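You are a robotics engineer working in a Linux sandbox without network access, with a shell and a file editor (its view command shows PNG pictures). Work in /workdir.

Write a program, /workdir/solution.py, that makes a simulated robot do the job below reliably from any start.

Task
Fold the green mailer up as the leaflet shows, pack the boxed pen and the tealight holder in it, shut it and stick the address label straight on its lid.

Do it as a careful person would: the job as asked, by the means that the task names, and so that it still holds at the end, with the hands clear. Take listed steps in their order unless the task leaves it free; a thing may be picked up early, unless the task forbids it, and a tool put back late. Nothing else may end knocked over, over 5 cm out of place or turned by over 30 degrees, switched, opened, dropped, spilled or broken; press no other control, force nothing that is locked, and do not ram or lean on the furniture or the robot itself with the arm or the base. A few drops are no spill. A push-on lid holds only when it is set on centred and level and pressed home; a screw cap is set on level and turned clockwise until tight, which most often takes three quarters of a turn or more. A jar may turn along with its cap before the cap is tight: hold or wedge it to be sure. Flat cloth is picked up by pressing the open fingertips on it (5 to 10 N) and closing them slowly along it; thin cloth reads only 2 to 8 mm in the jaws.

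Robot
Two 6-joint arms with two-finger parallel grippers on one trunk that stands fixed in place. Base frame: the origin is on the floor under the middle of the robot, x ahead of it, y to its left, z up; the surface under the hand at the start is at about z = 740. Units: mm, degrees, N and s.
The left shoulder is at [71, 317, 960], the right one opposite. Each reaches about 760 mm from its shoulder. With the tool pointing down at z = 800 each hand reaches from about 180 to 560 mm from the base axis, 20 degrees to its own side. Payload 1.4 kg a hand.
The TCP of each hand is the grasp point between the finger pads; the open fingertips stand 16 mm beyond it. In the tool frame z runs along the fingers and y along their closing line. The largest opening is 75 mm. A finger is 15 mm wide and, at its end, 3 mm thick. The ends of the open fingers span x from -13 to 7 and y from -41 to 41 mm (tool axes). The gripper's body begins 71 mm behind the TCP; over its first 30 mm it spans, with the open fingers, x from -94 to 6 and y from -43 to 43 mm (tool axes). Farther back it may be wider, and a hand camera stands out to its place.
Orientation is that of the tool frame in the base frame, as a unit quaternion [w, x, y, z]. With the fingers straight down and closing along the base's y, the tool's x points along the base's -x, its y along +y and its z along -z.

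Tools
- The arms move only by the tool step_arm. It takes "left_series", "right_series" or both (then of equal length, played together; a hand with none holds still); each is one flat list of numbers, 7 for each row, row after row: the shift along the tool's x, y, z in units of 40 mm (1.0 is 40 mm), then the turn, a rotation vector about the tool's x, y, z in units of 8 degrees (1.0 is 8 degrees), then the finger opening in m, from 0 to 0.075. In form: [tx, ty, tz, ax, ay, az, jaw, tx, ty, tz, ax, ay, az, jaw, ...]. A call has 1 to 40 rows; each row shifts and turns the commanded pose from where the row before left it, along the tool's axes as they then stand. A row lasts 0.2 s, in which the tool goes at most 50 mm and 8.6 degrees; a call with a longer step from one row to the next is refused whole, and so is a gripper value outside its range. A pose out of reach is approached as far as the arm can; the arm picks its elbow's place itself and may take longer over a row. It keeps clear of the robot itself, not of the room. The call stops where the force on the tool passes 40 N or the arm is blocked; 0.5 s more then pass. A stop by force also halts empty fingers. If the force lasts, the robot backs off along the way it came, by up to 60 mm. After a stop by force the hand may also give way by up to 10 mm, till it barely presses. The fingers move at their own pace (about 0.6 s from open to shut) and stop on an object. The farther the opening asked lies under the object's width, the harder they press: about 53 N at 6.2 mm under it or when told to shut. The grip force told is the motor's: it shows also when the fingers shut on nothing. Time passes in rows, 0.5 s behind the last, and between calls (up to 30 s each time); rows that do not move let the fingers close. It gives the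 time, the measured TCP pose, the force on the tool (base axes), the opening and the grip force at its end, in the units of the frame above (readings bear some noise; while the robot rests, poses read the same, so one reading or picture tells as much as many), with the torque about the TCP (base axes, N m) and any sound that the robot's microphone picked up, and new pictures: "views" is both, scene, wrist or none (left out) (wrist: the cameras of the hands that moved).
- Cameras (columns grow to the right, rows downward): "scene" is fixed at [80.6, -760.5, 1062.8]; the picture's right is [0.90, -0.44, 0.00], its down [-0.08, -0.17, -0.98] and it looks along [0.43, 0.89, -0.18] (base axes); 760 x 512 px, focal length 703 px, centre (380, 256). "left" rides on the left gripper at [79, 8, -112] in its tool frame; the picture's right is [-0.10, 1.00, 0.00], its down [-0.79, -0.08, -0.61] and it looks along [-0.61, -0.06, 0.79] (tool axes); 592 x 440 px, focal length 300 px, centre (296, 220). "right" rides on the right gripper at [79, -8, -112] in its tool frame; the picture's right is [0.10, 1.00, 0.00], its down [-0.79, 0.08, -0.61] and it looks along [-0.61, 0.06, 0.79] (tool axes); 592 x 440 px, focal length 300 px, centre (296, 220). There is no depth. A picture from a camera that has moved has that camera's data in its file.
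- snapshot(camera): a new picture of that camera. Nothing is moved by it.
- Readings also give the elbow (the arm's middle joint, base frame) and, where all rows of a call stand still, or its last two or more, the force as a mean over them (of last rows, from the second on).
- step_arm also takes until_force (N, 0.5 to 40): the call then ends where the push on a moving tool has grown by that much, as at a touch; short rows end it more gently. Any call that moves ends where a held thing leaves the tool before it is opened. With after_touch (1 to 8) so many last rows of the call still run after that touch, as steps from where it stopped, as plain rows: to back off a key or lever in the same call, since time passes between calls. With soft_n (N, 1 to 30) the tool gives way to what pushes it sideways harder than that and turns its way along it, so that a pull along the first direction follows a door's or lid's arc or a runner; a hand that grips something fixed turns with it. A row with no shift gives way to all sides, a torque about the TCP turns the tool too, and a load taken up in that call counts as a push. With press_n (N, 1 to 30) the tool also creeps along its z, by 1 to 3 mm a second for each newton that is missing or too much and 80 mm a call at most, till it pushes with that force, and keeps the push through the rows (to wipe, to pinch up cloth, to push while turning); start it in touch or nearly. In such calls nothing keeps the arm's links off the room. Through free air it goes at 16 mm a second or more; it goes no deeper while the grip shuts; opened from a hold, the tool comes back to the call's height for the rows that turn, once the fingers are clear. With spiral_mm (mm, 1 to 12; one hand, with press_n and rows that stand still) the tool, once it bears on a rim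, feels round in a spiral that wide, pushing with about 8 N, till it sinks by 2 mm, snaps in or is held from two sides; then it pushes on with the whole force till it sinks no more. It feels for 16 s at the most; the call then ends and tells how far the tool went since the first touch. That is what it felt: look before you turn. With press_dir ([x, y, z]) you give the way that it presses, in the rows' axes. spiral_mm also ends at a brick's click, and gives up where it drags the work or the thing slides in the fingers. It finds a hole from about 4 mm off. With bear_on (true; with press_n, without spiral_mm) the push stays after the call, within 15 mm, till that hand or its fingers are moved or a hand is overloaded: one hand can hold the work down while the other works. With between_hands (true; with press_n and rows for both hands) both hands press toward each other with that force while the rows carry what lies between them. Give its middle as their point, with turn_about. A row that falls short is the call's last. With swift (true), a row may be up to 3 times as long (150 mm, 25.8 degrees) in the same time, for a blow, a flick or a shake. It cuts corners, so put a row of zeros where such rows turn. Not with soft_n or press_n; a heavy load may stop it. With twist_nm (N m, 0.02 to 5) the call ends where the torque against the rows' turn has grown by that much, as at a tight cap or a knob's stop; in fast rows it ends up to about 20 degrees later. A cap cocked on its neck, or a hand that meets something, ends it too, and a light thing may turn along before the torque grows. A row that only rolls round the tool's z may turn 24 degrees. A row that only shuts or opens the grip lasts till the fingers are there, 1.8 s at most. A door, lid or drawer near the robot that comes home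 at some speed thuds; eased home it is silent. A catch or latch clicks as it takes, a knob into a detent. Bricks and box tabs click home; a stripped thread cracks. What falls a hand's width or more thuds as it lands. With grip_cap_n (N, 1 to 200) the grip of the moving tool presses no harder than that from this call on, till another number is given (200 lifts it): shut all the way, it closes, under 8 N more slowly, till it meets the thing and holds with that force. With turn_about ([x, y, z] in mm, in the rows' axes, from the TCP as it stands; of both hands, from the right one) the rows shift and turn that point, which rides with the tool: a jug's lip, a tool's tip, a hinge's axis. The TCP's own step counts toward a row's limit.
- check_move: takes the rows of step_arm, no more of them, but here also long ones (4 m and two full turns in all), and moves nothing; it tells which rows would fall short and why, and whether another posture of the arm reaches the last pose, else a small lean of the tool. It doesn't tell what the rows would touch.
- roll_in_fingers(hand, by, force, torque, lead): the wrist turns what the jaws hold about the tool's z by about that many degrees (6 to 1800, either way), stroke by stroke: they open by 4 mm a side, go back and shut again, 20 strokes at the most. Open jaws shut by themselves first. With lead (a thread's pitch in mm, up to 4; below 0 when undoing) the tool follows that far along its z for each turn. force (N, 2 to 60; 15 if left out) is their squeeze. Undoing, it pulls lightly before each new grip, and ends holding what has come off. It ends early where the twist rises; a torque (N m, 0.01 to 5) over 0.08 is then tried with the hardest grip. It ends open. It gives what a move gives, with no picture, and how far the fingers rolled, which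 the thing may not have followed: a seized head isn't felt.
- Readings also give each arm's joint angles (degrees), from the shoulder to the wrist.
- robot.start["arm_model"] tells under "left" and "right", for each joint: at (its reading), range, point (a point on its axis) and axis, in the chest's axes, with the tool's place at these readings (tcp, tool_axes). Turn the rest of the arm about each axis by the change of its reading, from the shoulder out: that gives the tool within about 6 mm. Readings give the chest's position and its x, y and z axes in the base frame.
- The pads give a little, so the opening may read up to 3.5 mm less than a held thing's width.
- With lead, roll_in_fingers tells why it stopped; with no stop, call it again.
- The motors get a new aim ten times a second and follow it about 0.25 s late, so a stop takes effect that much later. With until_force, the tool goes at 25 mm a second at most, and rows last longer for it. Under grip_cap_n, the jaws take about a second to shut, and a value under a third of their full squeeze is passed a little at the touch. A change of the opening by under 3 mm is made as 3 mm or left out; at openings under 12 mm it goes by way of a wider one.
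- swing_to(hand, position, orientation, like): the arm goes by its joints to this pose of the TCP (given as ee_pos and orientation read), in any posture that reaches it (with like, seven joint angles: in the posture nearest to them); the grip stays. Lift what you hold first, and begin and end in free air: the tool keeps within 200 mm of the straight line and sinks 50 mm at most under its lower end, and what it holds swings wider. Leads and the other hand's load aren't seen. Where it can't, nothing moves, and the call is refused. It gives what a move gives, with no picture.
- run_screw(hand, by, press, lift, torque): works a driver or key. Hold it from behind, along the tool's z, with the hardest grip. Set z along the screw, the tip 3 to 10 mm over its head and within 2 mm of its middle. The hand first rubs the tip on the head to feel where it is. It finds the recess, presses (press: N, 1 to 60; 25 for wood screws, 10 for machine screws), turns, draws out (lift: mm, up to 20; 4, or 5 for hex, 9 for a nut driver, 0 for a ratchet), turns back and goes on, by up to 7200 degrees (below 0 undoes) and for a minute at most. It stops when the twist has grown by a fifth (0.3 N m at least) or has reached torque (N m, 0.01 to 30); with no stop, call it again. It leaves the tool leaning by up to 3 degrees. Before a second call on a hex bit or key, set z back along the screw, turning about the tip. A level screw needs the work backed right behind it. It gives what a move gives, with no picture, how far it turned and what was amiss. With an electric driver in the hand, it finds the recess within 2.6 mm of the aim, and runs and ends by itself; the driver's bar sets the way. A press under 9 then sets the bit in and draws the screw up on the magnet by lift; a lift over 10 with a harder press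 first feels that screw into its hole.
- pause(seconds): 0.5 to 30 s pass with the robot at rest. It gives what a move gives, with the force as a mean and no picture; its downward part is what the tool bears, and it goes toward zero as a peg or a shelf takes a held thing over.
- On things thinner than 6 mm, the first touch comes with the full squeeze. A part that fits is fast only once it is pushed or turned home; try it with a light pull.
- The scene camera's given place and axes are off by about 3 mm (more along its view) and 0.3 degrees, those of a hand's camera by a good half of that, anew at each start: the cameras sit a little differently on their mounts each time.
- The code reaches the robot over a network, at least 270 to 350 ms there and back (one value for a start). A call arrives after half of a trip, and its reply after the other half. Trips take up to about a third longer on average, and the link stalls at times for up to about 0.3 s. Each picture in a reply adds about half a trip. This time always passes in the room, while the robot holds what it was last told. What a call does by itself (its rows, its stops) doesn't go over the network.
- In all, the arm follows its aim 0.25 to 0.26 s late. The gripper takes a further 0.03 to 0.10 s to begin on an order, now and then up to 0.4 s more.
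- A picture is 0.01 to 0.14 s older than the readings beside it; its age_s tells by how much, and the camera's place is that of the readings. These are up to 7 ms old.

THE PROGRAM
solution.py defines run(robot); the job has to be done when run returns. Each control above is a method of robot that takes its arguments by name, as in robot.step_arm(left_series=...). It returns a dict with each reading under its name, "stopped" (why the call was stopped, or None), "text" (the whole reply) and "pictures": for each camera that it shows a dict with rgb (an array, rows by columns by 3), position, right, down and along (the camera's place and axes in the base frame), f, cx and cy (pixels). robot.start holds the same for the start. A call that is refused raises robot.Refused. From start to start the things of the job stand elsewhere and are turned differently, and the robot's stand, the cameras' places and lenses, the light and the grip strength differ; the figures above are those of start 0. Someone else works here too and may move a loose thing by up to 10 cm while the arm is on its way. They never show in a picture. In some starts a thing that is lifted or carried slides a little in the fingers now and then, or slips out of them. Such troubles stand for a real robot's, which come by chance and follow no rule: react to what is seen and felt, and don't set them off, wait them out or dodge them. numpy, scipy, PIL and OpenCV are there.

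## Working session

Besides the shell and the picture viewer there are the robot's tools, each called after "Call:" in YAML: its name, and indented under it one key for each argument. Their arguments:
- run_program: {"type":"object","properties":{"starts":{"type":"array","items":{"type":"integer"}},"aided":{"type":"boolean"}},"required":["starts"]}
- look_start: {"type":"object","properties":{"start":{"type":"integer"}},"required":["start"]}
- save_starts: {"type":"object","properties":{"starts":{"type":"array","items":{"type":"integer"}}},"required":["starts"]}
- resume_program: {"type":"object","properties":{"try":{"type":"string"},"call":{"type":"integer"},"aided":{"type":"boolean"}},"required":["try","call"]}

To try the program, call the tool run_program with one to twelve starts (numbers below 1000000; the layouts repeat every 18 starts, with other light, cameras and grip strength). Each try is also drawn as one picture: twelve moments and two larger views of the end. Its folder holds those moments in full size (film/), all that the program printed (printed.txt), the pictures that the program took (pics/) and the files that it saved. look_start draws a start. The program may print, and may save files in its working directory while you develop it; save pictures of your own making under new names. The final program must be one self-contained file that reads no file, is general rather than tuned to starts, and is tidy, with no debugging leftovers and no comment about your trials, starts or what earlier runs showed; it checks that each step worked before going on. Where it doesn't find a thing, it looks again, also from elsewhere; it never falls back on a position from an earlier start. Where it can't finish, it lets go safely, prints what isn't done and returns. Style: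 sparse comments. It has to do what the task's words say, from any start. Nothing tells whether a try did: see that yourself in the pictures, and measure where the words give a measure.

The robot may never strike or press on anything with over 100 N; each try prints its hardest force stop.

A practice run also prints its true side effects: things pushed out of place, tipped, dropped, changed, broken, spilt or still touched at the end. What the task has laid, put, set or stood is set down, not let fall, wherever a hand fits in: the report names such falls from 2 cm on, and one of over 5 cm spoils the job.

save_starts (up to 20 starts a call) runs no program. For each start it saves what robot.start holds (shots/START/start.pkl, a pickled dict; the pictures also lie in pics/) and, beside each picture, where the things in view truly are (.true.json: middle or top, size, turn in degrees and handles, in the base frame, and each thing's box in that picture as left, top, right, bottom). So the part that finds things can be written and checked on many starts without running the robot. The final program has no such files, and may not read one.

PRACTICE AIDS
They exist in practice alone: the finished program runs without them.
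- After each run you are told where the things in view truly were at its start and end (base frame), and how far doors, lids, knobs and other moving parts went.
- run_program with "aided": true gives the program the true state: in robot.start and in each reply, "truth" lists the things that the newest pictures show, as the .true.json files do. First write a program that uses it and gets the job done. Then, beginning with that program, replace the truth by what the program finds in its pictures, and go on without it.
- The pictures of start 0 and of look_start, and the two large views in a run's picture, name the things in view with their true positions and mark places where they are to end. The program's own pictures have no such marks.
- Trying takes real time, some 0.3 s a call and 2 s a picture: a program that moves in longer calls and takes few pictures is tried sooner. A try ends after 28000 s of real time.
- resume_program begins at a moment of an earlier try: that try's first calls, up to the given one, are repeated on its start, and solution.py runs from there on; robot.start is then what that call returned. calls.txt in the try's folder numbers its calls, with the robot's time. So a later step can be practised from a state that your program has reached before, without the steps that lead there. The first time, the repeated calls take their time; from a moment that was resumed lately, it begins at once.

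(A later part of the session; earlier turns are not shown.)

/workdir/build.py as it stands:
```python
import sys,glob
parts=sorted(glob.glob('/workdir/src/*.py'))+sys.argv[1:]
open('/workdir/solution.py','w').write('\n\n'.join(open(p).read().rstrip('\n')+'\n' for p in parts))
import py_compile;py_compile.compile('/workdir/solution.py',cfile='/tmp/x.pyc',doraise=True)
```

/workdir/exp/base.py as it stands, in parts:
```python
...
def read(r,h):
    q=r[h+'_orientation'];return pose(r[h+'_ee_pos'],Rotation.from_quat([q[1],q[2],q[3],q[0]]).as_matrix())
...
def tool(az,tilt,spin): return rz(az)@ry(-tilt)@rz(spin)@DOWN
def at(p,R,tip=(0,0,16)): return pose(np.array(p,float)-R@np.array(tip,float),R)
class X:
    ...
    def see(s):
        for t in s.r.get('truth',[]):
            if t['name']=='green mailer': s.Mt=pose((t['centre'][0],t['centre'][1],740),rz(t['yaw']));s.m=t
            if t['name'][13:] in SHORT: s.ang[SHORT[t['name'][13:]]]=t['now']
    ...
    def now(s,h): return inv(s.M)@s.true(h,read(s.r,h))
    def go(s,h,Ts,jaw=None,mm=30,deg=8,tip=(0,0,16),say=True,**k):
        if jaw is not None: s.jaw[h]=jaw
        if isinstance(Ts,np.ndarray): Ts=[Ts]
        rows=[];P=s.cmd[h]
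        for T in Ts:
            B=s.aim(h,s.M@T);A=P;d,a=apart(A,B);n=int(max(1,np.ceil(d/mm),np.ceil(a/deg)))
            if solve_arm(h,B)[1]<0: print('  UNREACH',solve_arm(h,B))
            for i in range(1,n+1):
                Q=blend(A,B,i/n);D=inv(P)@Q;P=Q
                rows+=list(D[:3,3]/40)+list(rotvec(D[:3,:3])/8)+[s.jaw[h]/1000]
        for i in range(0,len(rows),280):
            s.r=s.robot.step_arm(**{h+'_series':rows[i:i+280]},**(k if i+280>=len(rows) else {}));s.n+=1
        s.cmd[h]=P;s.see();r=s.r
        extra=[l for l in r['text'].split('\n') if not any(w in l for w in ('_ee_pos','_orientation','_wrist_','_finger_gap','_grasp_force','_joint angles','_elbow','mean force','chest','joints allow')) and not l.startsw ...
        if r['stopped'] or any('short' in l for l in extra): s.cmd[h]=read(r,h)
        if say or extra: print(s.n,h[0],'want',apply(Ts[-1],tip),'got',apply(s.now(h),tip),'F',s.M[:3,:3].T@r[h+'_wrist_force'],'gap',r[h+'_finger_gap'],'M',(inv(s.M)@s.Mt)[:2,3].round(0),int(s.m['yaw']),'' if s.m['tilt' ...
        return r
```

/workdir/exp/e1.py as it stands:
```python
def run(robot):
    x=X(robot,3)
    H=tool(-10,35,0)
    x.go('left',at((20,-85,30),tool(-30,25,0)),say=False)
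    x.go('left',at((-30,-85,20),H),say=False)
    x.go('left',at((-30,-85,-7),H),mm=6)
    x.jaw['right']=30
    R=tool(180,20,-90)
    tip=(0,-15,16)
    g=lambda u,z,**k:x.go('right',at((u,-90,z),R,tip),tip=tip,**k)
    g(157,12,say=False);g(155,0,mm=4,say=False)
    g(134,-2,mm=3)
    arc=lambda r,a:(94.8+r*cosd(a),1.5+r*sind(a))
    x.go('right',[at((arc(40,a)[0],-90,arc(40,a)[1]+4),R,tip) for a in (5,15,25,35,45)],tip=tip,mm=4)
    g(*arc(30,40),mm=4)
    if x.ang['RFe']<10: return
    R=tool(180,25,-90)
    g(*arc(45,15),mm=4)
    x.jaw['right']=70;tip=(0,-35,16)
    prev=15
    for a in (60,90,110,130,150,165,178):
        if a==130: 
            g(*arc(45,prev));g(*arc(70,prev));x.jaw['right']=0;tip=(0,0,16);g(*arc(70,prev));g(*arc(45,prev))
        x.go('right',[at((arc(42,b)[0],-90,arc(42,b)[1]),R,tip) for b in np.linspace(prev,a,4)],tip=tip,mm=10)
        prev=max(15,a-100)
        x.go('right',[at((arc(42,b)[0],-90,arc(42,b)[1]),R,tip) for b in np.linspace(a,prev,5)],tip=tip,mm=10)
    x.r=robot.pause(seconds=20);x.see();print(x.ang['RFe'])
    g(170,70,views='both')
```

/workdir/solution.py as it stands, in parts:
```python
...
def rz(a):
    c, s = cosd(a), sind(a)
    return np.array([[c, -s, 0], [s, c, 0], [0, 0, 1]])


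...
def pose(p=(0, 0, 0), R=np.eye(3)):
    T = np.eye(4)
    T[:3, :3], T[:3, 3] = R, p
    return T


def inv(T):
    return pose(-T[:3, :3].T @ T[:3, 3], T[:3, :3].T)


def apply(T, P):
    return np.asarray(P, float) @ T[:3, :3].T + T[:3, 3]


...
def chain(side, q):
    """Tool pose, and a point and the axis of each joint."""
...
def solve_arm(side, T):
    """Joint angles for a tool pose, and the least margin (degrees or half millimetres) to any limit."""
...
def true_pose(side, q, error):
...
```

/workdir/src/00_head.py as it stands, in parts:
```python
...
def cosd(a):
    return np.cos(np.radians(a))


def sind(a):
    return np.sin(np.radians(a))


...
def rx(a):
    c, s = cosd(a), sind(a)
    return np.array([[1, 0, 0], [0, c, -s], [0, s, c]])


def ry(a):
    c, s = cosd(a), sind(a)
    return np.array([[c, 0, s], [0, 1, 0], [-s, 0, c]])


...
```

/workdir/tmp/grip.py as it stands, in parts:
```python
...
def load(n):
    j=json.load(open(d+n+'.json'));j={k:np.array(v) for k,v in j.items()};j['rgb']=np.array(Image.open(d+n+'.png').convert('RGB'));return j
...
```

Call:
resume_program:
  try: "runs/005_start3"
  call: 2
  aided: true

```text
start 3: the program ran to its end; ended at 21 s after 8 calls; force stops 0; side effects: ml box front is still touched; picture: runs/009_start3/film.png
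truly, at the start (base frame, mm): green mailer middle [384.0, -3.0, 741.0], turned -75.0 degrees; boxed pen middle [456.0, 402.0, 758.0], turned -58.0 degrees; green mailer inside top [387.0, -2.0, 743.0], turned -75.0 degrees; tealight holder middle [388.0, 339.0, 759.0], turned -60.0 degrees; address label middle [360.0, -433.0, 815.0], turned -111.0 degrees; green mailer right front ear middle [326.0, -144.0, 741.0], turned to -0.0 degrees (shut 90.0, open 0.0); green mailer front wall middle [294.0, -27.0, 741.0], turned to 0.0 degrees (shut 90.0, open 0.0); green mailer right outer wall middle [418.0, -131.0, 741.0], turned to -0.0 degrees (shut 90.0, open 0.0); green mailer left inner wall middle [330.0, 198.0, 741.0], turned to 0.0 degrees (shut 90.0, open 0.0); green mailer left wall top middle [339.0, 162.0, 741.0], turned to 0.0 degrees (shut 90.0, open 0.0); green mailer right wall top middle [428.0, -168.0, 741.0], turned to 0.0 degrees (shut 90.0, open 0.0); green mailer left outer wall middle [349.0, 126.0, 741.0], turned to -0.0 degrees (shut 90.0, open 0.0); green mailer right inner wall middle [437.0, -204.0, 741.0], turned to 0.0 degrees (shut 90.0, open 0.0); green mailer left back ear middle [441.0, 138.0, 741.0], turned to 0.0 degrees (shut 90.0, open 0.0); green mailer left front ear middle [263.0, 91.0, 741.0], turned to -0.0 degrees (shut 90.0, open 0.0); green mailer right back ear middle [504.0, -96.0, 741.0], turned to 0.0 degrees (shut 90.0, open 0.0)
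truly, at the end (base frame, mm): green mailer middle [387.0, -7.0, 742.0], turned -75.0 degrees; boxed pen middle [456.0, 402.0, 758.0], turned -58.0 degrees; green mailer inside top [391.0, -6.0, 743.0], turned -75.0 degrees; address label middle [360.0, -433.0, 815.0], turned -111.0 degrees; green mailer front wall middle [297.0, -32.0, 741.0], turned to 0.0 degrees (shut 90.0, open 0.0); green mailer right front ear middle [330.0, -148.0, 741.0], turned to 0.0 degrees (shut 90.0, open 0.0); green mailer left front ear middle [266.0, 86.0, 742.0], turned to 0.0 degrees (shut 90.0, open 0.0); green mailer right outer wall middle [422.0, -135.0, 742.0], turned to 0.0 degrees (shut 90.0, open 0.0); green mailer right wall top middle [432.0, -172.0, 742.0], turned to 0.0 degrees (shut 90.0, open 0.0); green mailer left outer wall middle [351.0, 121.0, 742.0], turned to 0.0 degrees (shut 90.0, open 0.0); green mailer right inner wall middle [442.0, -207.0, 742.0], turned to 0.0 degrees (shut 90.0, open 0.0); green mailer left wall top middle [341.0, 158.0, 742.0], turned to -0.0 degrees (shut 90.0, open 0.0); green mailer back wall middle [477.0, 18.0, 742.0], turned to -0.0 degrees (shut 90.0, open 0.0); green mailer right back ear middle [508.0, -99.0, 742.0], turned to 0.0 degrees (shut 90.0, open 0.0); green mailer left inner wall middle [331.0, 194.0, 742.0], turned to -0.0 degrees (shut 90.0, open 0.0); green mailer left back ear middle [443.0, 135.0, 742.0], turned to 0.0 degrees (shut 90.0, open 0.0)
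truly, parts that move: green mailer right front ear turns from 90 (shut) to 0 (open) degrees: -0 at the start, -0.1 to -0 on the way, 0 at the end; green mailer front wall turns from 90 (shut) to 0 (open) degrees: 0 at the start, 0 to 0 on the way, 0 at the end; green mailer right outer wall turns from 90 (shut) to 0 (open) degrees: -0 at the start, -0 to -0 on the way, 0 at the end; green mailer left inner wall turns from 90 (shut) to 0 (open) degrees: 0 at the start, 0 to 0 on the way, -0 at the end; green mailer left wall top turns from 90 (shut) to 0 (open) degrees: 0 at the start, 0 to 0 on the way, -0 at the end; green mailer right wall top turns from 90 (shut) to 0 (open) degrees: 0 at the start, 0 to 0 on the way, 0 at the end; green mailer left outer wall turns from 90 (shut) to 0 (open) degrees: -0 at the start, -0 to -0 on the way, 0 at the end; green mailer right inner wall turns from 90 (shut) to 0 (open) degrees: 0 at the start, 0 to 0 on the way, 0 at the end
3 l want [-30. -85.  -7.] got [-19.6 -83.3   6.2] F [-5.8 -1.  12.6] gap 0.0 M [5. 2.] -75  {} 
6 r want [134. -90.  -2.] got [149.3 -89.9   1.8] F [5.7 1.6 5.2] gap 30.3 M [5. 2.] -75  {} 
7 r want [123.1 -90.   33.8] got [126.6 -92.2  31.4] F [ 0.4  0.5 -1.3] gap 30.0 M [5. 2.] -75  {} 
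8 r want [117.8 -90.   20.8] got [121.  -89.2  22.8] F [-0.  -0.8  0.6] gap 30.0 M [5. 2.] -75  {}
```

```bash
cd /workdir; python3 - <<'E'
s=open('exp/base.py').read()
s=s.replace("s.cmd[h]=P;s.see();r=s.r","s.cmd[h]=P;s.see();r=s.r\n        pickle.dump((h,P,{k:v for k,v in r.items() if k not in('pictures','truth')}),open('calls.pkl','ab'))")
open('exp/base.py','w').write(s)
s=open('exp/e1.py').read()
s=s.replace("    x.jaw['right']=30\n","    x.M=x.Mt.copy();x.jaw['right']=30\n")
open('exp/e1.py','w').write(s)
E
python3 build.py exp/base.py exp/e1.py
```

```text
(no output)
```

Call:
resume_program:
  try: "runs/005_start3"
  call: 2
  aided: true

```text
start 3: the program ran to its end; ended at 21 s after 8 calls; force stops 0; side effects: ml box front is still touched; picture: runs/010_start3/film.png
truly, at the start (base frame, mm): green mailer middle [384.0, -3.0, 741.0], turned -75.0 degrees; boxed pen middle [456.0, 402.0, 758.0], turned -58.0 degrees; green mailer inside top [387.0, -2.0, 743.0], turned -75.0 degrees; tealight holder middle [388.0, 339.0, 759.0], turned -60.0 degrees; address label middle [360.0, -433.0, 815.0], turned -111.0 degrees; green mailer right front ear middle [326.0, -144.0, 741.0], turned to -0.0 degrees (shut 90.0, open 0.0); green mailer front wall middle [294.0, -27.0, 741.0], turned to 0.0 degrees (shut 90.0, open 0.0); green mailer right outer wall middle [418.0, -131.0, 741.0], turned to -0.0 degrees (shut 90.0, open 0.0); green mailer left inner wall middle [330.0, 198.0, 741.0], turned to 0.0 degrees (shut 90.0, open 0.0); green mailer left wall top middle [339.0, 162.0, 741.0], turned to 0.0 degrees (shut 90.0, open 0.0); green mailer right wall top middle [428.0, -168.0, 741.0], turned to 0.0 degrees (shut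 90.0, open 0.0); green mailer left outer wall middle [349.0, 126.0, 741.0], turned to -0.0 degrees (shut 90.0, open 0.0); green mailer right inner wall middle [437.0, -204.0, 741.0], turned to 0.0 degrees (shut 90.0, open 0.0); green mailer left back ear middle [441.0, 138.0, 741.0], turned to 0.0 degrees (shut 90.0, open 0.0); green mailer left front ear middle [263.0, 91.0, 741.0], turned to -0.0 degrees (shut 90.0, open 0.0); green mailer right back ear middle [504.0, -96.0, 741.0], turned to 0.0 degrees (shut 90.0, open 0.0)
truly, at the end (base frame, mm): green mailer middle [387.0, -7.0, 742.0], turned -75.0 degrees; boxed pen middle [456.0, 402.0, 758.0], turned -58.0 degrees; green mailer inside top [391.0, -6.0, 743.0], turned -75.0 degrees; address label middle [360.0, -433.0, 815.0], turned -111.0 degrees; green mailer front wall middle [297.0, -32.0, 741.0], turned to 0.0 degrees (shut 90.0, open 0.0); green mailer right front ear middle [330.0, -148.0, 741.0], turned to 0.0 degrees (shut 90.0, open 0.0); green mailer left front ear middle [266.0, 86.0, 742.0], turned to 0.0 degrees (shut 90.0, open 0.0); green mailer right outer wall middle [422.0, -135.0, 742.0], turned to 0.0 degrees (shut 90.0, open 0.0); green mailer right wall top middle [432.0, -172.0, 742.0], turned to 0.0 degrees (shut 90.0, open 0.0); green mailer left outer wall middle [351.0, 121.0, 742.0], turned to 0.0 degrees (shut 90.0, open 0.0); green mailer right inner wall middle [442.0, -207.0, 742.0], turned to 0.0 degrees (shut 90.0, open 0.0); green mailer left wall top middle [341.0, 158.0, 742.0], turned to -0.0 degrees (shut 90.0, open 0.0); green mailer back wall middle [477.0, 18.0, 742.0], turned to -0.0 degrees (shut 90.0, open 0.0); green mailer right back ear middle [508.0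, -99.0, 742.0], turned to 0.0 degrees (shut 90.0, open 0.0); green mailer left inner wall middle [331.0, 194.0, 742.0], turned to -0.0 degrees (shut 90.0, open 0.0); green mailer left back ear middle [443.0, 135.0, 742.0], turned to 0.0 degrees (shut 90.0, open 0.0)
truly, parts that move: green mailer right front ear turns from 90 (shut) to 0 (open) degrees: -0 at the start, -0.1 to -0 on the way, 0 at the end; green mailer front wall turns from 90 (shut) to 0 (open) degrees: 0 at the start, 0 to 0 on the way, 0 at the end; green mailer right outer wall turns from 90 (shut) to 0 (open) degrees: -0 at the start, -0 to -0 on the way, 0 at the end; green mailer left inner wall turns from 90 (shut) to 0 (open) degrees: 0 at the start, 0 to 0 on the way, -0 at the end; green mailer left wall top turns from 90 (shut) to 0 (open) degrees: 0 at the start, 0 to 0 on the way, -0 at the end; green mailer right wall top turns from 90 (shut) to 0 (open) degrees: 0 at the start, 0 to 0 on the way, 0 at the end; green mailer left outer wall turns from 90 (shut) to 0 (open) degrees: -0 at the start, -0 to -0 on the way, 0 at the end; green mailer right inner wall turns from 90 (shut) to 0 (open) degrees: 0 at the start, 0 to 0 on the way, 0 at the end
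3 l want [-30. -85.  -7.] got [-19.6 -83.3   6.2] F [-5.8 -1.  12.6] gap 0.0 M [5. 2.] -75  {} 
6 r want [134. -90.  -2.] got [144.8 -90.2   1.9] F [5.6 3.  3.6] gap 30.3 M [0. 0.] -75  {} 
7 r want [123.1 -90.   33.8] got [126.3 -92.   29.9] F [ 0.5 -0.2 -1.9] gap 30.0 M [0. 0.] -75  {} 
8 r want [117.8 -90.   20.8] got [120.5 -88.8  23. ] F [0.7 1.  0.9] gap 30.0 M [0. 0.] -75  {}
```

```bash
cd /workdir; cat > tmp/lg.py <<'E'
import sys,pickle;sys.path.insert(0,'/workdir')
from solution import *
np.set_printoptions(precision=2,suppress=True,linewidth=220)
c=pickle.load(open('tmp/cal.pkl','rb'))
f=open(sys.argv[1]+'/calls.pkl','rb');M=pose((387,-7,740),rz(-75))
while True:
    try: h,P,r=pickle.load(f)
    except EOFError: break
    T=read(r,h);q=solve_arm(h,T)[0];qc=solve_arm(h,P)[0]
    _,pts,ax=chain(h,q);J=np.vstack([np.cross(ax,T[:3,3]-pts).T/1000,ax.T])
    tau=J.T@np.r_[r[h+'_wrist_force'],r[h+'_wrist_torque']]
    print(h,apply(inv(M)@true_pose(h,q,c[3,h]),(0,-15,16)),'dq',q-qc,'tau',tau,'k',tau/np.radians(q-qc))
E
python3 tmp/lg.py runs/010_start3
```

```text
left [   8.79 -100.7    29.94] dq [-0.18  0.04 -0.05 -0.09  0.06  0.13] tau [ 0.48  0.17 -0.39 -0.36  0.18 -0.08] k [-155.32  234.36  415.82  219.16  167.03  -33.38]
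left [ -34.36 -101.51   17.37] dq [-0.32  0.91 -0.81  0.07  0.17 -0.26] tau [-0.01 -0.01 -1.2  -0.72  0.1  -0.11] k [   1.64   -0.79   84.36 -576.84   34.43   25.22]
left [-27.07 -99.93   6.02] dq [-0.23 -1.59 -0.97  0.82 -0.75 -0.13] tau [ 0.45 -3.3  -0.37  0.33 -0.22  0.02] k [-111.4   119.     21.77   23.08   16.92   -9.21]
right [155.89 -90.01  14.51] dq [-0.06 -0.15 -0.35  0.76  0.55  0.47] tau [0.15 0.33 0.96 0.6  0.03 0.1 ] k [-144.32 -127.12 -156.9    45.29    3.33   12.72]
right [153.87 -89.6    2.74] dq [-0.07 -0.23 -0.3   0.67  0.55  0.34] tau [-0.09 -0.34 -0.43 -0.17  0.03 -0.01] k [ 71.15  83.44  81.66 -14.18   2.91  -1.07]
right [144.82 -90.16   1.95] dq [-1.14 -0.44 -0.69  1.99 -1.34  0.91] tau [-1.77 -1.65 -1.7  -0.56 -0.72  0.27] k [ 88.74 216.76 140.7  -16.14  30.87  17.26]
right [126.28 -92.02  29.92] dq [-0.24  0.93 -0.36  0.51 -0.39  0.67] tau [-0.09  0.53  0.33 -0.08 -0.26  0.09] k [ 20.57  32.99 -52.31  -8.7   37.96   7.46]
right [120.5  -88.78  22.98] dq [-0.24 -0.07 -0.64  1.   -0.33  0.77] tau [-0.27 -0.38 -0.45 -0.13 -0.17  0.01] k [ 65.76 303.28  39.99  -7.37  29.37   0.86]
```

```bash
cd /workdir; python3 - <<'E'
s=open('exp/e1.py').read()
s=s.replace("g(157,12,say=False);g(155,0,mm=4,say=False)\n    g(134,-2,mm=3)","g(159,12,say=False);g(158,-5,mm=4)\n    g(134,-4,mm=3)")
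s=s.replace("""    x.go('left',at((20,-85,30),tool(-30,25,0)),say=False)\n""","""    x.go('right',at((220,-90,120),tool(180,30,-90)),jaw=40,say=False)\n""").replace("at((-30,-85,20),H),say=False","at((-30,-85,20),H),jaw=0,views='both'")
open('exp/e1.py','w').write(s)
E
python3 build.py exp/base.py exp/e1.py
```

```text
(no output)
```

Call:
run_program:
  starts: [3]
  aided: true

```text
start 3: the program ran to its end; ended at 19 s after 8 calls; force stops 0; side effects: ml box front is still touched; picture: runs/011_start3/film.png
truly, at the start (base frame, mm): green mailer middle [384.0, -3.0, 741.0], turned -75.0 degrees; boxed pen middle [456.0, 402.0, 758.0], turned -58.0 degrees; green mailer inside top [387.0, -2.0, 743.0], turned -75.0 degrees; tealight holder middle [388.0, 339.0, 759.0], turned -60.0 degrees; address label middle [360.0, -433.0, 815.0], turned -111.0 degrees; green mailer right front ear middle [326.0, -144.0, 741.0], turned to -0.0 degrees (shut 90.0, open 0.0); green mailer front wall middle [294.0, -27.0, 741.0], turned to 0.0 degrees (shut 90.0, open 0.0); green mailer right outer wall middle [418.0, -131.0, 741.0], turned to -0.0 degrees (shut 90.0, open 0.0); green mailer left inner wall middle [330.0, 198.0, 741.0], turned to 0.0 degrees (shut 90.0, open 0.0); green mailer left wall top middle [339.0, 162.0, 741.0], turned to 0.0 degrees (shut 90.0, open 0.0); green mailer right wall top middle [428.0, -168.0, 741.0], turned to 0.0 degrees (shut 90.0, open 0.0); green mailer left outer wall middle [349.0, 126.0, 741.0], turned to -0.0 degrees (shut 90.0, open 0.0); green mailer right inner wall middle [437.0, -204.0, 741.0], turned to 0.0 degrees (shut 90.0, open 0.0); green mailer left back ear middle [441.0, 138.0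, 741.0], turned to 0.0 degrees (shut 90.0, open 0.0); green mailer left front ear middle [263.0, 91.0, 741.0], turned to -0.0 degrees (shut 90.0, open 0.0); green mailer right back ear middle [504.0, -96.0, 741.0], turned to 0.0 degrees (shut 90.0, open 0.0)
truly, at the end (base frame, mm): green mailer middle [387.0, -7.0, 742.0], turned -75.0 degrees; boxed pen middle [456.0, 402.0, 758.0], turned -58.0 degrees; green mailer inside top [390.0, -5.0, 743.0], turned -75.0 degrees; address label middle [360.0, -433.0, 815.0], turned -111.0 degrees; green mailer right front ear middle [330.0, -148.0, 741.0], turned to 0.0 degrees (shut 90.0, open 0.0); green mailer front wall middle [297.0, -31.0, 741.0], turned to 0.0 degrees (shut 90.0, open 0.0); green mailer left front ear middle [266.0, 86.0, 742.0], turned to 0.0 degrees (shut 90.0, open 0.0); green mailer right outer wall middle [422.0, -135.0, 742.0], turned to 0.0 degrees (shut 90.0, open 0.0); green mailer right wall top middle [432.0, -171.0, 742.0], turned to -0.0 degrees (shut 90.0, open 0.0); green mailer left outer wall middle [351.0, 122.0, 742.0], turned to 0.0 degrees (shut 90.0, open 0.0); green mailer right inner wall middle [442.0, -207.0, 742.0], turned to -0.0 degrees (shut 90.0, open 0.0); green mailer left wall top middle [341.0, 158.0, 742.0], turned to -0.0 degrees (shut 90.0, open 0.0); green mailer back wall middle [477.0, 18.0, 742.0], turned to -0.0 degrees (shut 90.0, open 0.0); green mailer left inner wall middle [331.0, 194.0, 742.0], turned to -0.0 degrees (shut 90.0, open 0.0); green mailer right back ear middle [508.0, -99.0, 742.0], turned to 0.0 degrees (shut 90.0, open 0.0); green mailer left back ear middle [443.0, 135.0, 742.0], turned to 0.0 degrees (shut 90.0, open 0.0)
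truly, parts that move: green mailer right front ear turns from 90 (shut) to 0 (open) degrees: -0 at the start, -0 to -0 on the way, 0 at the end; green mailer front wall turns from 90 (shut) to 0 (open) degrees: 0 at the start, 0 to 0 on the way, 0 at the end; green mailer right outer wall turns from 90 (shut) to 0 (open) degrees: -0 at the start, -0 to -0 on the way, 0 at the end; green mailer left inner wall turns from 90 (shut) to 0 (open) degrees: 0 at the start, 0 to 0 on the way, -0 at the end; green mailer left wall top turns from 90 (shut) to 0 (open) degrees: 0 at the start, 0 to 0 on the way, -0 at the end; green mailer right wall top turns from 90 (shut) to 0 (open) degrees: 0 at the start, 0 to 0 on the way, -0 at the end; green mailer left outer wall turns from 90 (shut) to 0 (open) degrees: -0 at the start, -0 to -0 on the way, 0 at the end; green mailer right inner wall turns from 90 (shut) to 0 (open) degrees: 0 at the start, 0 to 0 on the way, -0 at the end
2 l want [-30. -85.  20.] got [-30.1 -83.7  22.2] F [-0.6 -0.5  2. ] gap 0.0 M [0. 0.] -75  {} 
3 l want [-30. -85.  -7.] got [-25.  -81.2   6.6] F [-2.2 -0.4  8.6] gap 0.0 M [4. 2.] -75  {} 
5 r want [158. -90.  -5.] got [158.6 -89.3  -0.7] F [ 0.8 -2.   2.8] gap 30.0 M [0. 0.] -75  {} 
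6 r want [134. -90.  -4.] got [147.5 -87.9  -0.6] F [5.8 0.2 3.5] gap 30.3 M [0. 0.] -75  {} 
7 r want [123.1 -90.   33.8] got [126.3 -90.8  30. ] F [ 1.2  4.5 -2.5] gap 30.0 M [0. 0.] -75  {} 
8 r want [117.8 -90.   20.8] got [120.6 -88.   22.1] F [ 1.   4.9 -1. ] gap 30.0 M [ 1. -0.] -75  {}
```

```bash
cd /workdir; cat > exp/e1.py <<'E'
def run(robot):
    x=X(robot,3)
    x.jaw['right']=30;tip=(0,-15,16);out=[]
    for tilt,lean,push,mm in [(20,0,13,4),(20,0,13,1.5),(20,0,7,1.5),(20,0,22,1.5),(12,0,13,4),(12,0,13,1.5),(12,0,7,1.5),(4,0,13,4),(4,0,13,1.5),(-5,0,13,1.5),(12,5,13,2),(12,-5,13,2),(12,0,22,2),(28,0,13,1.5)]:
        x.M=x.Mt.copy()
        R=rx(lean)@tool(180,tilt,-90)
        g=lambda u,z,**k:x.go('right',at((u,-90,z),R,tip),tip=tip,say=False,**k)
        g(159,10);g(158,-5,mm=4)
        r=g(147.5-push,-4,mm=3,**({'views':'wrist'} if mm==4 else {}));p=apply(x.now('right'),tip);F=x.M[:3,:3].T@r['right_wrist_force']
        g(147.5-push,10,mm=mm)
        out.append(f"{tilt,lean,push,mm} {p} {F} {apply(x.now('right'),tip)} {x.ang['RFe']}")
    print('\n'.join(out))
E
python3 build.py exp/base.py exp/e1.py
```

```text
(no output)
```

Call:
resume_program:
  try: "runs/011_start3"
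  call: 3
  aided: true

```text
start 3: the program ran to its end; ended at 120 s after 56 calls; force stops 0; side effects: ml box front is still touched; ml box right front ear is still touched; picture: runs/012_start3/film.png
truly, at the start (base frame, mm): green mailer middle [384.0, -3.0, 741.0], turned -75.0 degrees; boxed pen middle [456.0, 402.0, 758.0], turned -58.0 degrees; green mailer inside top [387.0, -2.0, 743.0], turned -75.0 degrees; tealight holder middle [388.0, 339.0, 759.0], turned -60.0 degrees; address label middle [360.0, -433.0, 815.0], turned -111.0 degrees; green mailer right front ear middle [326.0, -144.0, 741.0], turned to -0.0 degrees (shut 90.0, open 0.0); green mailer front wall middle [294.0, -27.0, 741.0], turned to 0.0 degrees (shut 90.0, open 0.0); green mailer right outer wall middle [418.0, -131.0, 741.0], turned to -0.0 degrees (shut 90.0, open 0.0); green mailer left inner wall middle [330.0, 198.0, 741.0], turned to 0.0 degrees (shut 90.0, open 0.0); green mailer left wall top middle [339.0, 162.0, 741.0], turned to 0.0 degrees (shut 90.0, open 0.0); green mailer right wall top middle [428.0, -168.0, 741.0], turned to 0.0 degrees (shut 90.0, open 0.0); green mailer left outer wall middle [349.0, 126.0, 741.0], turned to -0.0 degrees (shut 90.0, open 0.0); green mailer right inner wall middle [437.0, -204.0, 741.0], turned to 0.0 degrees (shut 90.0, open 0.0); green mailer left back ear middle [441.0, 138.0, 741.0], turned to 0.0 degrees (shut 90.0, open 0.0); green mailer left front ear middle [263.0, 91.0, 741.0], turned to -0.0 degrees (shut 90.0, open 0.0); green mailer right back ear middle [504.0, -96.0, 741.0], turned to 0.0 degrees (shut 90.0, open 0.0)
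truly, at the end (base frame, mm): green mailer middle [387.0, -8.0, 742.0], turned -75.0 degrees; boxed pen middle [456.0, 402.0, 758.0], turned -58.0 degrees; green mailer inside top [391.0, -7.0, 743.0], turned -75.0 degrees; tealight holder middle [388.0, 339.0, 759.0], turned -60.0 degrees; address label middle [360.0, -433.0, 815.0], turned -111.0 degrees; green mailer right front ear middle [331.0, -149.0, 744.0], turned to 5.2 degrees (shut 90.0, open 0.0); green mailer front wall middle [297.0, -33.0, 741.0], turned to 0.0 degrees (shut 90.0, open 0.0); green mailer left front ear middle [266.0, 85.0, 742.0], turned to 0.0 degrees (shut 90.0, open 0.0); green mailer right outer wall middle [423.0, -136.0, 742.0], turned to 0.0 degrees (shut 90.0, open 0.0); green mailer right wall top middle [433.0, -172.0, 742.0], turned to -0.0 degrees (shut 90.0, open 0.0); green mailer right inner wall middle [443.0, -208.0, 742.0], turned to -0.0 degrees (shut 90.0, open 0.0); green mailer left outer wall middle [352.0, 120.0, 742.0], turned to 0.0 degrees (shut 90.0, open 0.0); green mailer left wall top middle [342.0, 157.0, 742.0], turned to -0.0 degrees (shut 90.0, open 0.0); green mailer back wall middle [478.0, 17.0, 742.0], turned to -0.0 degrees (shut 90.0, open 0.0); green mailer right back ear middle [508.0, -100.0, 742.0], turned to 0.0 degrees (shut 90.0, open 0.0); green mailer left inner wall middle [332.0, 193.0, 742.0], turned to -0.0 degrees (shut 90.0, open 0.0)
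truly, parts that move: green mailer right front ear turns from 90 (shut) to 0 (open) degrees: -0 at the start, -0 to 7.2 on the way, 5.2 at the end; green mailer front wall turns from 90 (shut) to 0 (open) degrees: 0 at the start, 0 to 0 on the way, 0 at the end; green mailer right outer wall turns from 90 (shut) to 0 (open) degrees: -0 at the start, -0 to -0 on the way, 0 at the end; green mailer left inner wall turns from 90 (shut) to 0 (open) degrees: 0 at the start, 0 to 0 on the way, -0 at the end; green mailer left wall top turns from 90 (shut) to 0 (open) degrees: 0 at the start, 0 to 0 on the way, -0 at the end; green mailer right wall top turns from 90 (shut) to 0 (open) degrees: 0 at the start, 0 to 0 on the way, -0 at the end; green mailer left outer wall turns from 90 (shut) to 0 (open) degrees: -0 at the start, -0 to -0 on the way, 0 at the end; green mailer right inner wall turns from 90 (shut) to 0 (open) degrees: 0 at the start, 0 to 0 on the way, -0 at the end
(20, 0, 13, 4) [147.7 -89.4  -0.7] [5.4 0.  3.5] [147.5 -90.3   5.8] 6.1
(20, 0, 13, 1.5) [147.7 -91.   -0.7] [4.4 2.8 4.2] [147.8 -91.3   5.2] 5.7
(20, 0, 7, 1.5) [147.2 -88.8  -0.7] [2.9 0.  2.6] [147.3 -89.6   5.4] 6.4
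(20, 0, 22, 1.5) [146.6 -88.   -0.6] [6.7 5.3 3.8] [146.5 -88.3   4.4] 4.5
(12, 0, 13, 4) [147.5 -89.4  -1.1] [ 4.7 -1.9  3.5] [147.5 -90.2   6.1] 6.9
(12, 0, 13, 1.5) [147.6 -88.   -1.4] [3.6 3.6 1.4] [147.5 -88.6   6.1] 7.1
(12, 0, 7, 1.5) [148.  -87.7  -1.1] [ 2.5 -3.   2.4] [148. -88.   6.] 6.9
(4, 0, 13, 4) [148.1 -86.4  -0.4] [3.9 0.3 2.6] [140.2 -88.7   6.6] 0.5
(4, 0, 13, 1.5) [148.3 -86.4  -0.2] [ 4.  -1.7  4. ] [139.  -87.2   6.8] 1.1
(-5, 0, 13, 1.5) [150.6 -86.7   4.8] [ 4.6 -1.7  4.2] [139.2 -88.2   6.9] 0.0
(12, 5, 13, 2) [153.1 -85.1  -0.8] [ 4.1 -0.6  5.4] [148.2 -85.7   6. ] 6.0
(12, -5, 13, 2) [148.4 -84.5  -0.7] [ 4.  -0.6  3.2] [141.1 -87.4   6.6] 1.1
(12, 0, 22, 2) [147.1 -87.1  -1.4] [ 6.4 -1.9  3. ] [146.8 -87.1   5.1] 7.2
(28, 0, 13, 1.5) [147.1 -82.7   0.1] [4.9 1.3 4.6] [147.3 -83.5   5.5] 5.2
```

```bash
cd /workdir
cat > exp/e1.py <<'E'
def run(robot):
    x=X(robot,3)
    x.jaw['right']=30;tip=(0,-15,16);out=[]
    def say(t): print(t,apply(x.now('right'),tip),x.M[:3,:3].T@x.r['right_wrist_force'],x.ang['RFe'],x.ang['F'])
    x.M=x.Mt.copy()
    R=tool(180,22,-90)
    g=lambda u,z,**k:x.go('right',at((u,-90,z),R,tip),tip=tip,say=False,**k)
    g(159,10);g(158,-5,mm=4)
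    g(134,-4,mm=3)
    H=pose((94.8,0,1.2))
    P=at((134,-90,2),R,tip)
    for a in range(8,57,8):
        x.go('right',H@pose(R=ry(-a))@inv(H)@pose(R=np.eye(3))@at((134,-90,3),tool(180,22+a*.4,-90),tip),mm=3,deg=3,say=False);say(a)
    x.go('right',x.now('right')@pose((0,0,-25)),say=False);say('free')
    g(165,30,views='both');say('free')
    if x.ang['RFe']<6: return
    arc=lambda r,a:(94.8+r*cosd(a),1.5+r*sind(a))
    x.jaw['right']=0;tip=(0,0,16);R=tool(180,35,-90)
    g(160,10);g(158,0);g(143,0,mm=5);say('under')
    prev=10
    for a in (70,90,110,130,150,165,178):
        x.go('right',[at((arc(42,b)[0],-90,arc(42,b)[1]),R,tip) for b in np.linspace(prev,a,5)],tip=tip,mm=10,say=False);say(a)
        prev=max(15,a-100)
        x.go('right',[at((arc(42,b)[0],-90,arc(42,b)[1]),R,tip) for b in np.linspace(a,prev,5)],tip=tip,mm=10,say=False);say('  back')
    x.r=robot.pause(seconds=20);x.see();print(x.ang['RFe'])
    g(170,70,views='both')
E
python3 build.py exp/base.py exp/e1.py
```

```text
(no output)
```

Call:
resume_program:
  try: "runs/011_start3"
  call: 3
  aided: true

```text
start 3: the program ran to its end; ended at 94 s after 31 calls; force stops 0; side effects: ml box front is still touched; picture: runs/013_start3/film.png
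truly, at the start (base frame, mm): green mailer middle [384.0, -3.0, 741.0], turned -75.0 degrees; boxed pen middle [456.0, 402.0, 758.0], turned -58.0 degrees; green mailer inside top [387.0, -2.0, 743.0], turned -75.0 degrees; tealight holder middle [388.0, 339.0, 759.0], turned -60.0 degrees; address label middle [360.0, -433.0, 815.0], turned -111.0 degrees; green mailer right front ear middle [326.0, -144.0, 741.0], turned to -0.0 degrees (shut 90.0, open 0.0); green mailer front wall middle [294.0, -27.0, 741.0], turned to 0.0 degrees (shut 90.0, open 0.0); green mailer right outer wall middle [418.0, -131.0, 741.0], turned to -0.0 degrees (shut 90.0, open 0.0); green mailer left inner wall middle [330.0, 198.0, 741.0], turned to 0.0 degrees (shut 90.0, open 0.0); green mailer left wall top middle [339.0, 162.0, 741.0], turned to 0.0 degrees (shut 90.0, open 0.0); green mailer right wall top middle [428.0, -168.0, 741.0], turned to 0.0 degrees (shut 90.0, open 0.0); green mailer left outer wall middle [349.0, 126.0, 741.0], turned to -0.0 degrees (shut 90.0, open 0.0); green mailer right inner wall middle [437.0, -204.0, 741.0], turned to 0.0 degrees (shut 90.0, open 0.0); green mailer left back ear middle [441.0, 138.0, 741.0], turned to 0.0 degrees (shut 90.0, open 0.0); green mailer left front ear middle [263.0, 91.0, 741.0], turned to -0.0 degrees (shut 90.0, open 0.0); green mailer right back ear middle [504.0, -96.0, 741.0], turned to 0.0 degrees (shut 90.0, open 0.0)
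truly, at the end (base frame, mm): green mailer middle [387.0, -7.0, 742.0], turned -75.0 degrees; boxed pen middle [456.0, 402.0, 758.0], turned -58.0 degrees; green mailer inside top [391.0, -6.0, 743.0], turned -75.0 degrees; tealight holder middle [388.0, 339.0, 759.0], turned -60.0 degrees; address label middle [360.0, -433.0, 815.0], turned -111.0 degrees; green mailer front wall middle [297.0, -32.0, 741.0], turned to 0.0 degrees (shut 90.0, open 0.0); green mailer left front ear middle [266.0, 85.0, 742.0], turned to 0.0 degrees (shut 90.0, open 0.0); green mailer right front ear middle [323.0, -122.0, 768.0], turned to 92.8 degrees (shut 90.0, open 0.0); green mailer left outer wall middle [352.0, 121.0, 742.0], turned to 0.0 degrees (shut 90.0, open 0.0); green mailer right wall top middle [433.0, -172.0, 742.0], turned to -0.0 degrees (shut 90.0, open 0.0); green mailer right inner wall middle [442.0, -208.0, 742.0], turned to -0.0 degrees (shut 90.0, open 0.0); green mailer right outer wall middle [422.0, -136.0, 742.0], turned to 0.0 degrees (shut 90.0, open 0.0); green mailer left wall top middle [342.0, 157.0, 742.0], turned to -0.0 degrees (shut 90.0, open 0.0); green mailer back wall middle [477.0, 18.0, 742.0], turned to -0.0 degrees (shut 90.0, open 0.0); green mailer left inner wall middle [332.0, 193.0, 742.0], turned to -0.0 degrees (shut 90.0, open 0.0); green mailer left back ear middle [444.0, 134.0, 742.0], turned to 0.0 degrees (shut 90.0, open 0.0)
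truly, parts that move: green mailer right front ear turns from 90 (shut) to 0 (open) degrees: -0 at the start, -0 to 172 on the way, 92.8 at the end; green mailer front wall turns from 90 (shut) to 0 (open) degrees: 0 at the start, 0 to 0 on the way, 0 at the end; green mailer right outer wall turns from 90 (shut) to 0 (open) degrees: -0 at the start, -0 to -0 on the way, 0 at the end; green mailer left inner wall turns from 90 (shut) to 0 (open) degrees: 0 at the start, 0 to 0 on the way, -0 at the end; green mailer left wall top turns from 90 (shut) to 0 (open) degrees: 0 at the start, 0 to 0 on the way, -0 at the end; green mailer right wall top turns from 90 (shut) to 0 (open) degrees: 0 at the start, 0 to 0 on the way, -0 at the end; green mailer left outer wall turns from 90 (shut) to 0 (open) degrees: -0 at the start, -0 to -0 on the way, 0 at the end; green mailer right inner wall turns from 90 (shut) to 0 (open) degrees: 0 at the start, 0 to 0 on the way, -0 at the end
8 [147.7 -89.4   5.1] [ 3.1  2.2 -2.1] 5.7 0.0
16 [147.1 -90.   10.2] [ 3.2  0.7 -2. ] 11.0 0.0
24 [145.6 -89.8  15.5] [ 3.9 -0.  -1.4] 17.0 0.0
32 [142.9 -89.3  22.9] [ 2.1  6.1 -3.3] 25.2 0.0
40 [138.8 -90.1  30. ] [ 6.3 -4.5  1.8] 34.1 0.0
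48 [120.2 -91.   33.1] [ 1.1 -2.7  0.4] 10.5 0.0
56 [115.2 -91.7  36. ] [ 2.7 -4.5  1.5] 10.5 0.0
free [112.9 -93.7  59.3] [-3.6  4.6 -1.6] 10.5 0.0
free [164.8 -90.8  31.3] [ 0.5  4.  -1.3] 10.5 0.0
under [146.7 -90.8   0.1] [2.6 2.1 1.1] 10.5 0.0
70 [114.5 -90.9  38.6] [ 2.2  3.  -1.5] 65.6 0.0
  back [136.6 -92.9  12.7] [ 0.2 -0.4  0.2] 33.5 0.0
90 [ 99.4 -91.9  39.9] [ 2.7  1.9 -0.8] 86.1 0.0
  back [135.8 -93.8  13.1] [-2.  -4.2  2.6] 42.8 0.0
110 [ 84.5 -91.5  40. ] [0.7 1.5 0.5] 106.8 0.0
  back [135.1 -93.6  13.9] [-1.3 -2.8  2.1] 54.1 0.0
130 [ 71.  -90.4  35.6] [1.9 1.3 1.6] 125.1 0.0
  back [131.  -93.1  24. ] [-1.1 -2.   1.4] 64.3 0.0
150 [ 60.6 -90.8  25.7] [ 1.4 -1.1  2.5] 144.2 0.0
  back [120.4 -91.8  34.6] [-0.9 -2.7  0.2] 75.0 0.0
165 [ 55.  -90.3  16.7] [0.7 1.7 1.4] 159.4 0.0
  back [112.2 -90.6  41.1] [-1.5 -2.   1. ] 84.8 0.0
178 [ 53.1 -90.4   7.9] [0.4 2.6 2.2] 172.0 0.0
  back [103.3 -92.5  41.8] [-0.9 -1.6 -0.6] 93.1 0.0
92.8
```

```bash
cd /workdir; ls -ld --time-style=full-iso runs/004*/printed.txt runs/004*/solution.py
cat > tmp/maps.py <<'E'
import pickle,json,numpy as np,cv2,sys
from PIL import Image
out=[]
for s in range(18):
    d=pickle.load(open(f'shots/{s}/start.pkl','rb'));p=d['pictures']['scene']
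    k=.3
    y,x=np.meshgrid(np.arange(620,-620,-1/k),np.arange(880,60,-1/k))
    P=np.stack([x,y,x*0+741],-1)-p['position'];z=P@p['along']
    im=cv2.remap(cv2.GaussianBlur(p['rgb'],(0,0),.7),np.float32(p['cx']-.5+p['f']*(P@p['right'])/z),np.float32(p['cy']-.5+p['f']*(P@p['down'])/z),cv2.INTER_LINEAR)
    im=(255*(im/255.)**.8).astype(np.uint8)
    for X in range(100,900,100):
        for Y in range(-600,601,100): cv2.circle(im,(int((620-Y)*k),int((880-X)*k)),1,(255,0,0) if Y else (255,255,0),-1)
    cv2.putText(im,str(s),(4,14),0,.5,(255,255,0),1);out.append(im)
out+=[out[0]*0]*2
Image.fromarray(np.vstack([np.hstack(out[i*4:i*4+4]) for i in range(5)])).save('tmp/o.png')
E
python3 tmp/maps.py
```

```text
-rw-r--r-- 1 agent agent    0 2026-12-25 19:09:28.855720929 +0000 runs/004_start1/printed.txt
-rw-r--r-- 1 agent agent 5600 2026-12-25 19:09:28.518584008 +0000 runs/004_start1/solution.py
-rw-r--r-- 1 agent agent    0 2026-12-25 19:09:25.956486945 +0000 runs/004_start3/printed.txt
-rw-r--r-- 1 agent agent 5600 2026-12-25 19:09:25.638082567 +0000 runs/004_start3/solution.py
-rw-r--r-- 1 agent agent    0 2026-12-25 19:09:31.053264381 +0000 runs/004_start9/printed.txt
-rw-r--r-- 1 agent agent 5600 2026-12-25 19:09:30.732392961 +0000 runs/004_start9/solution.py
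```

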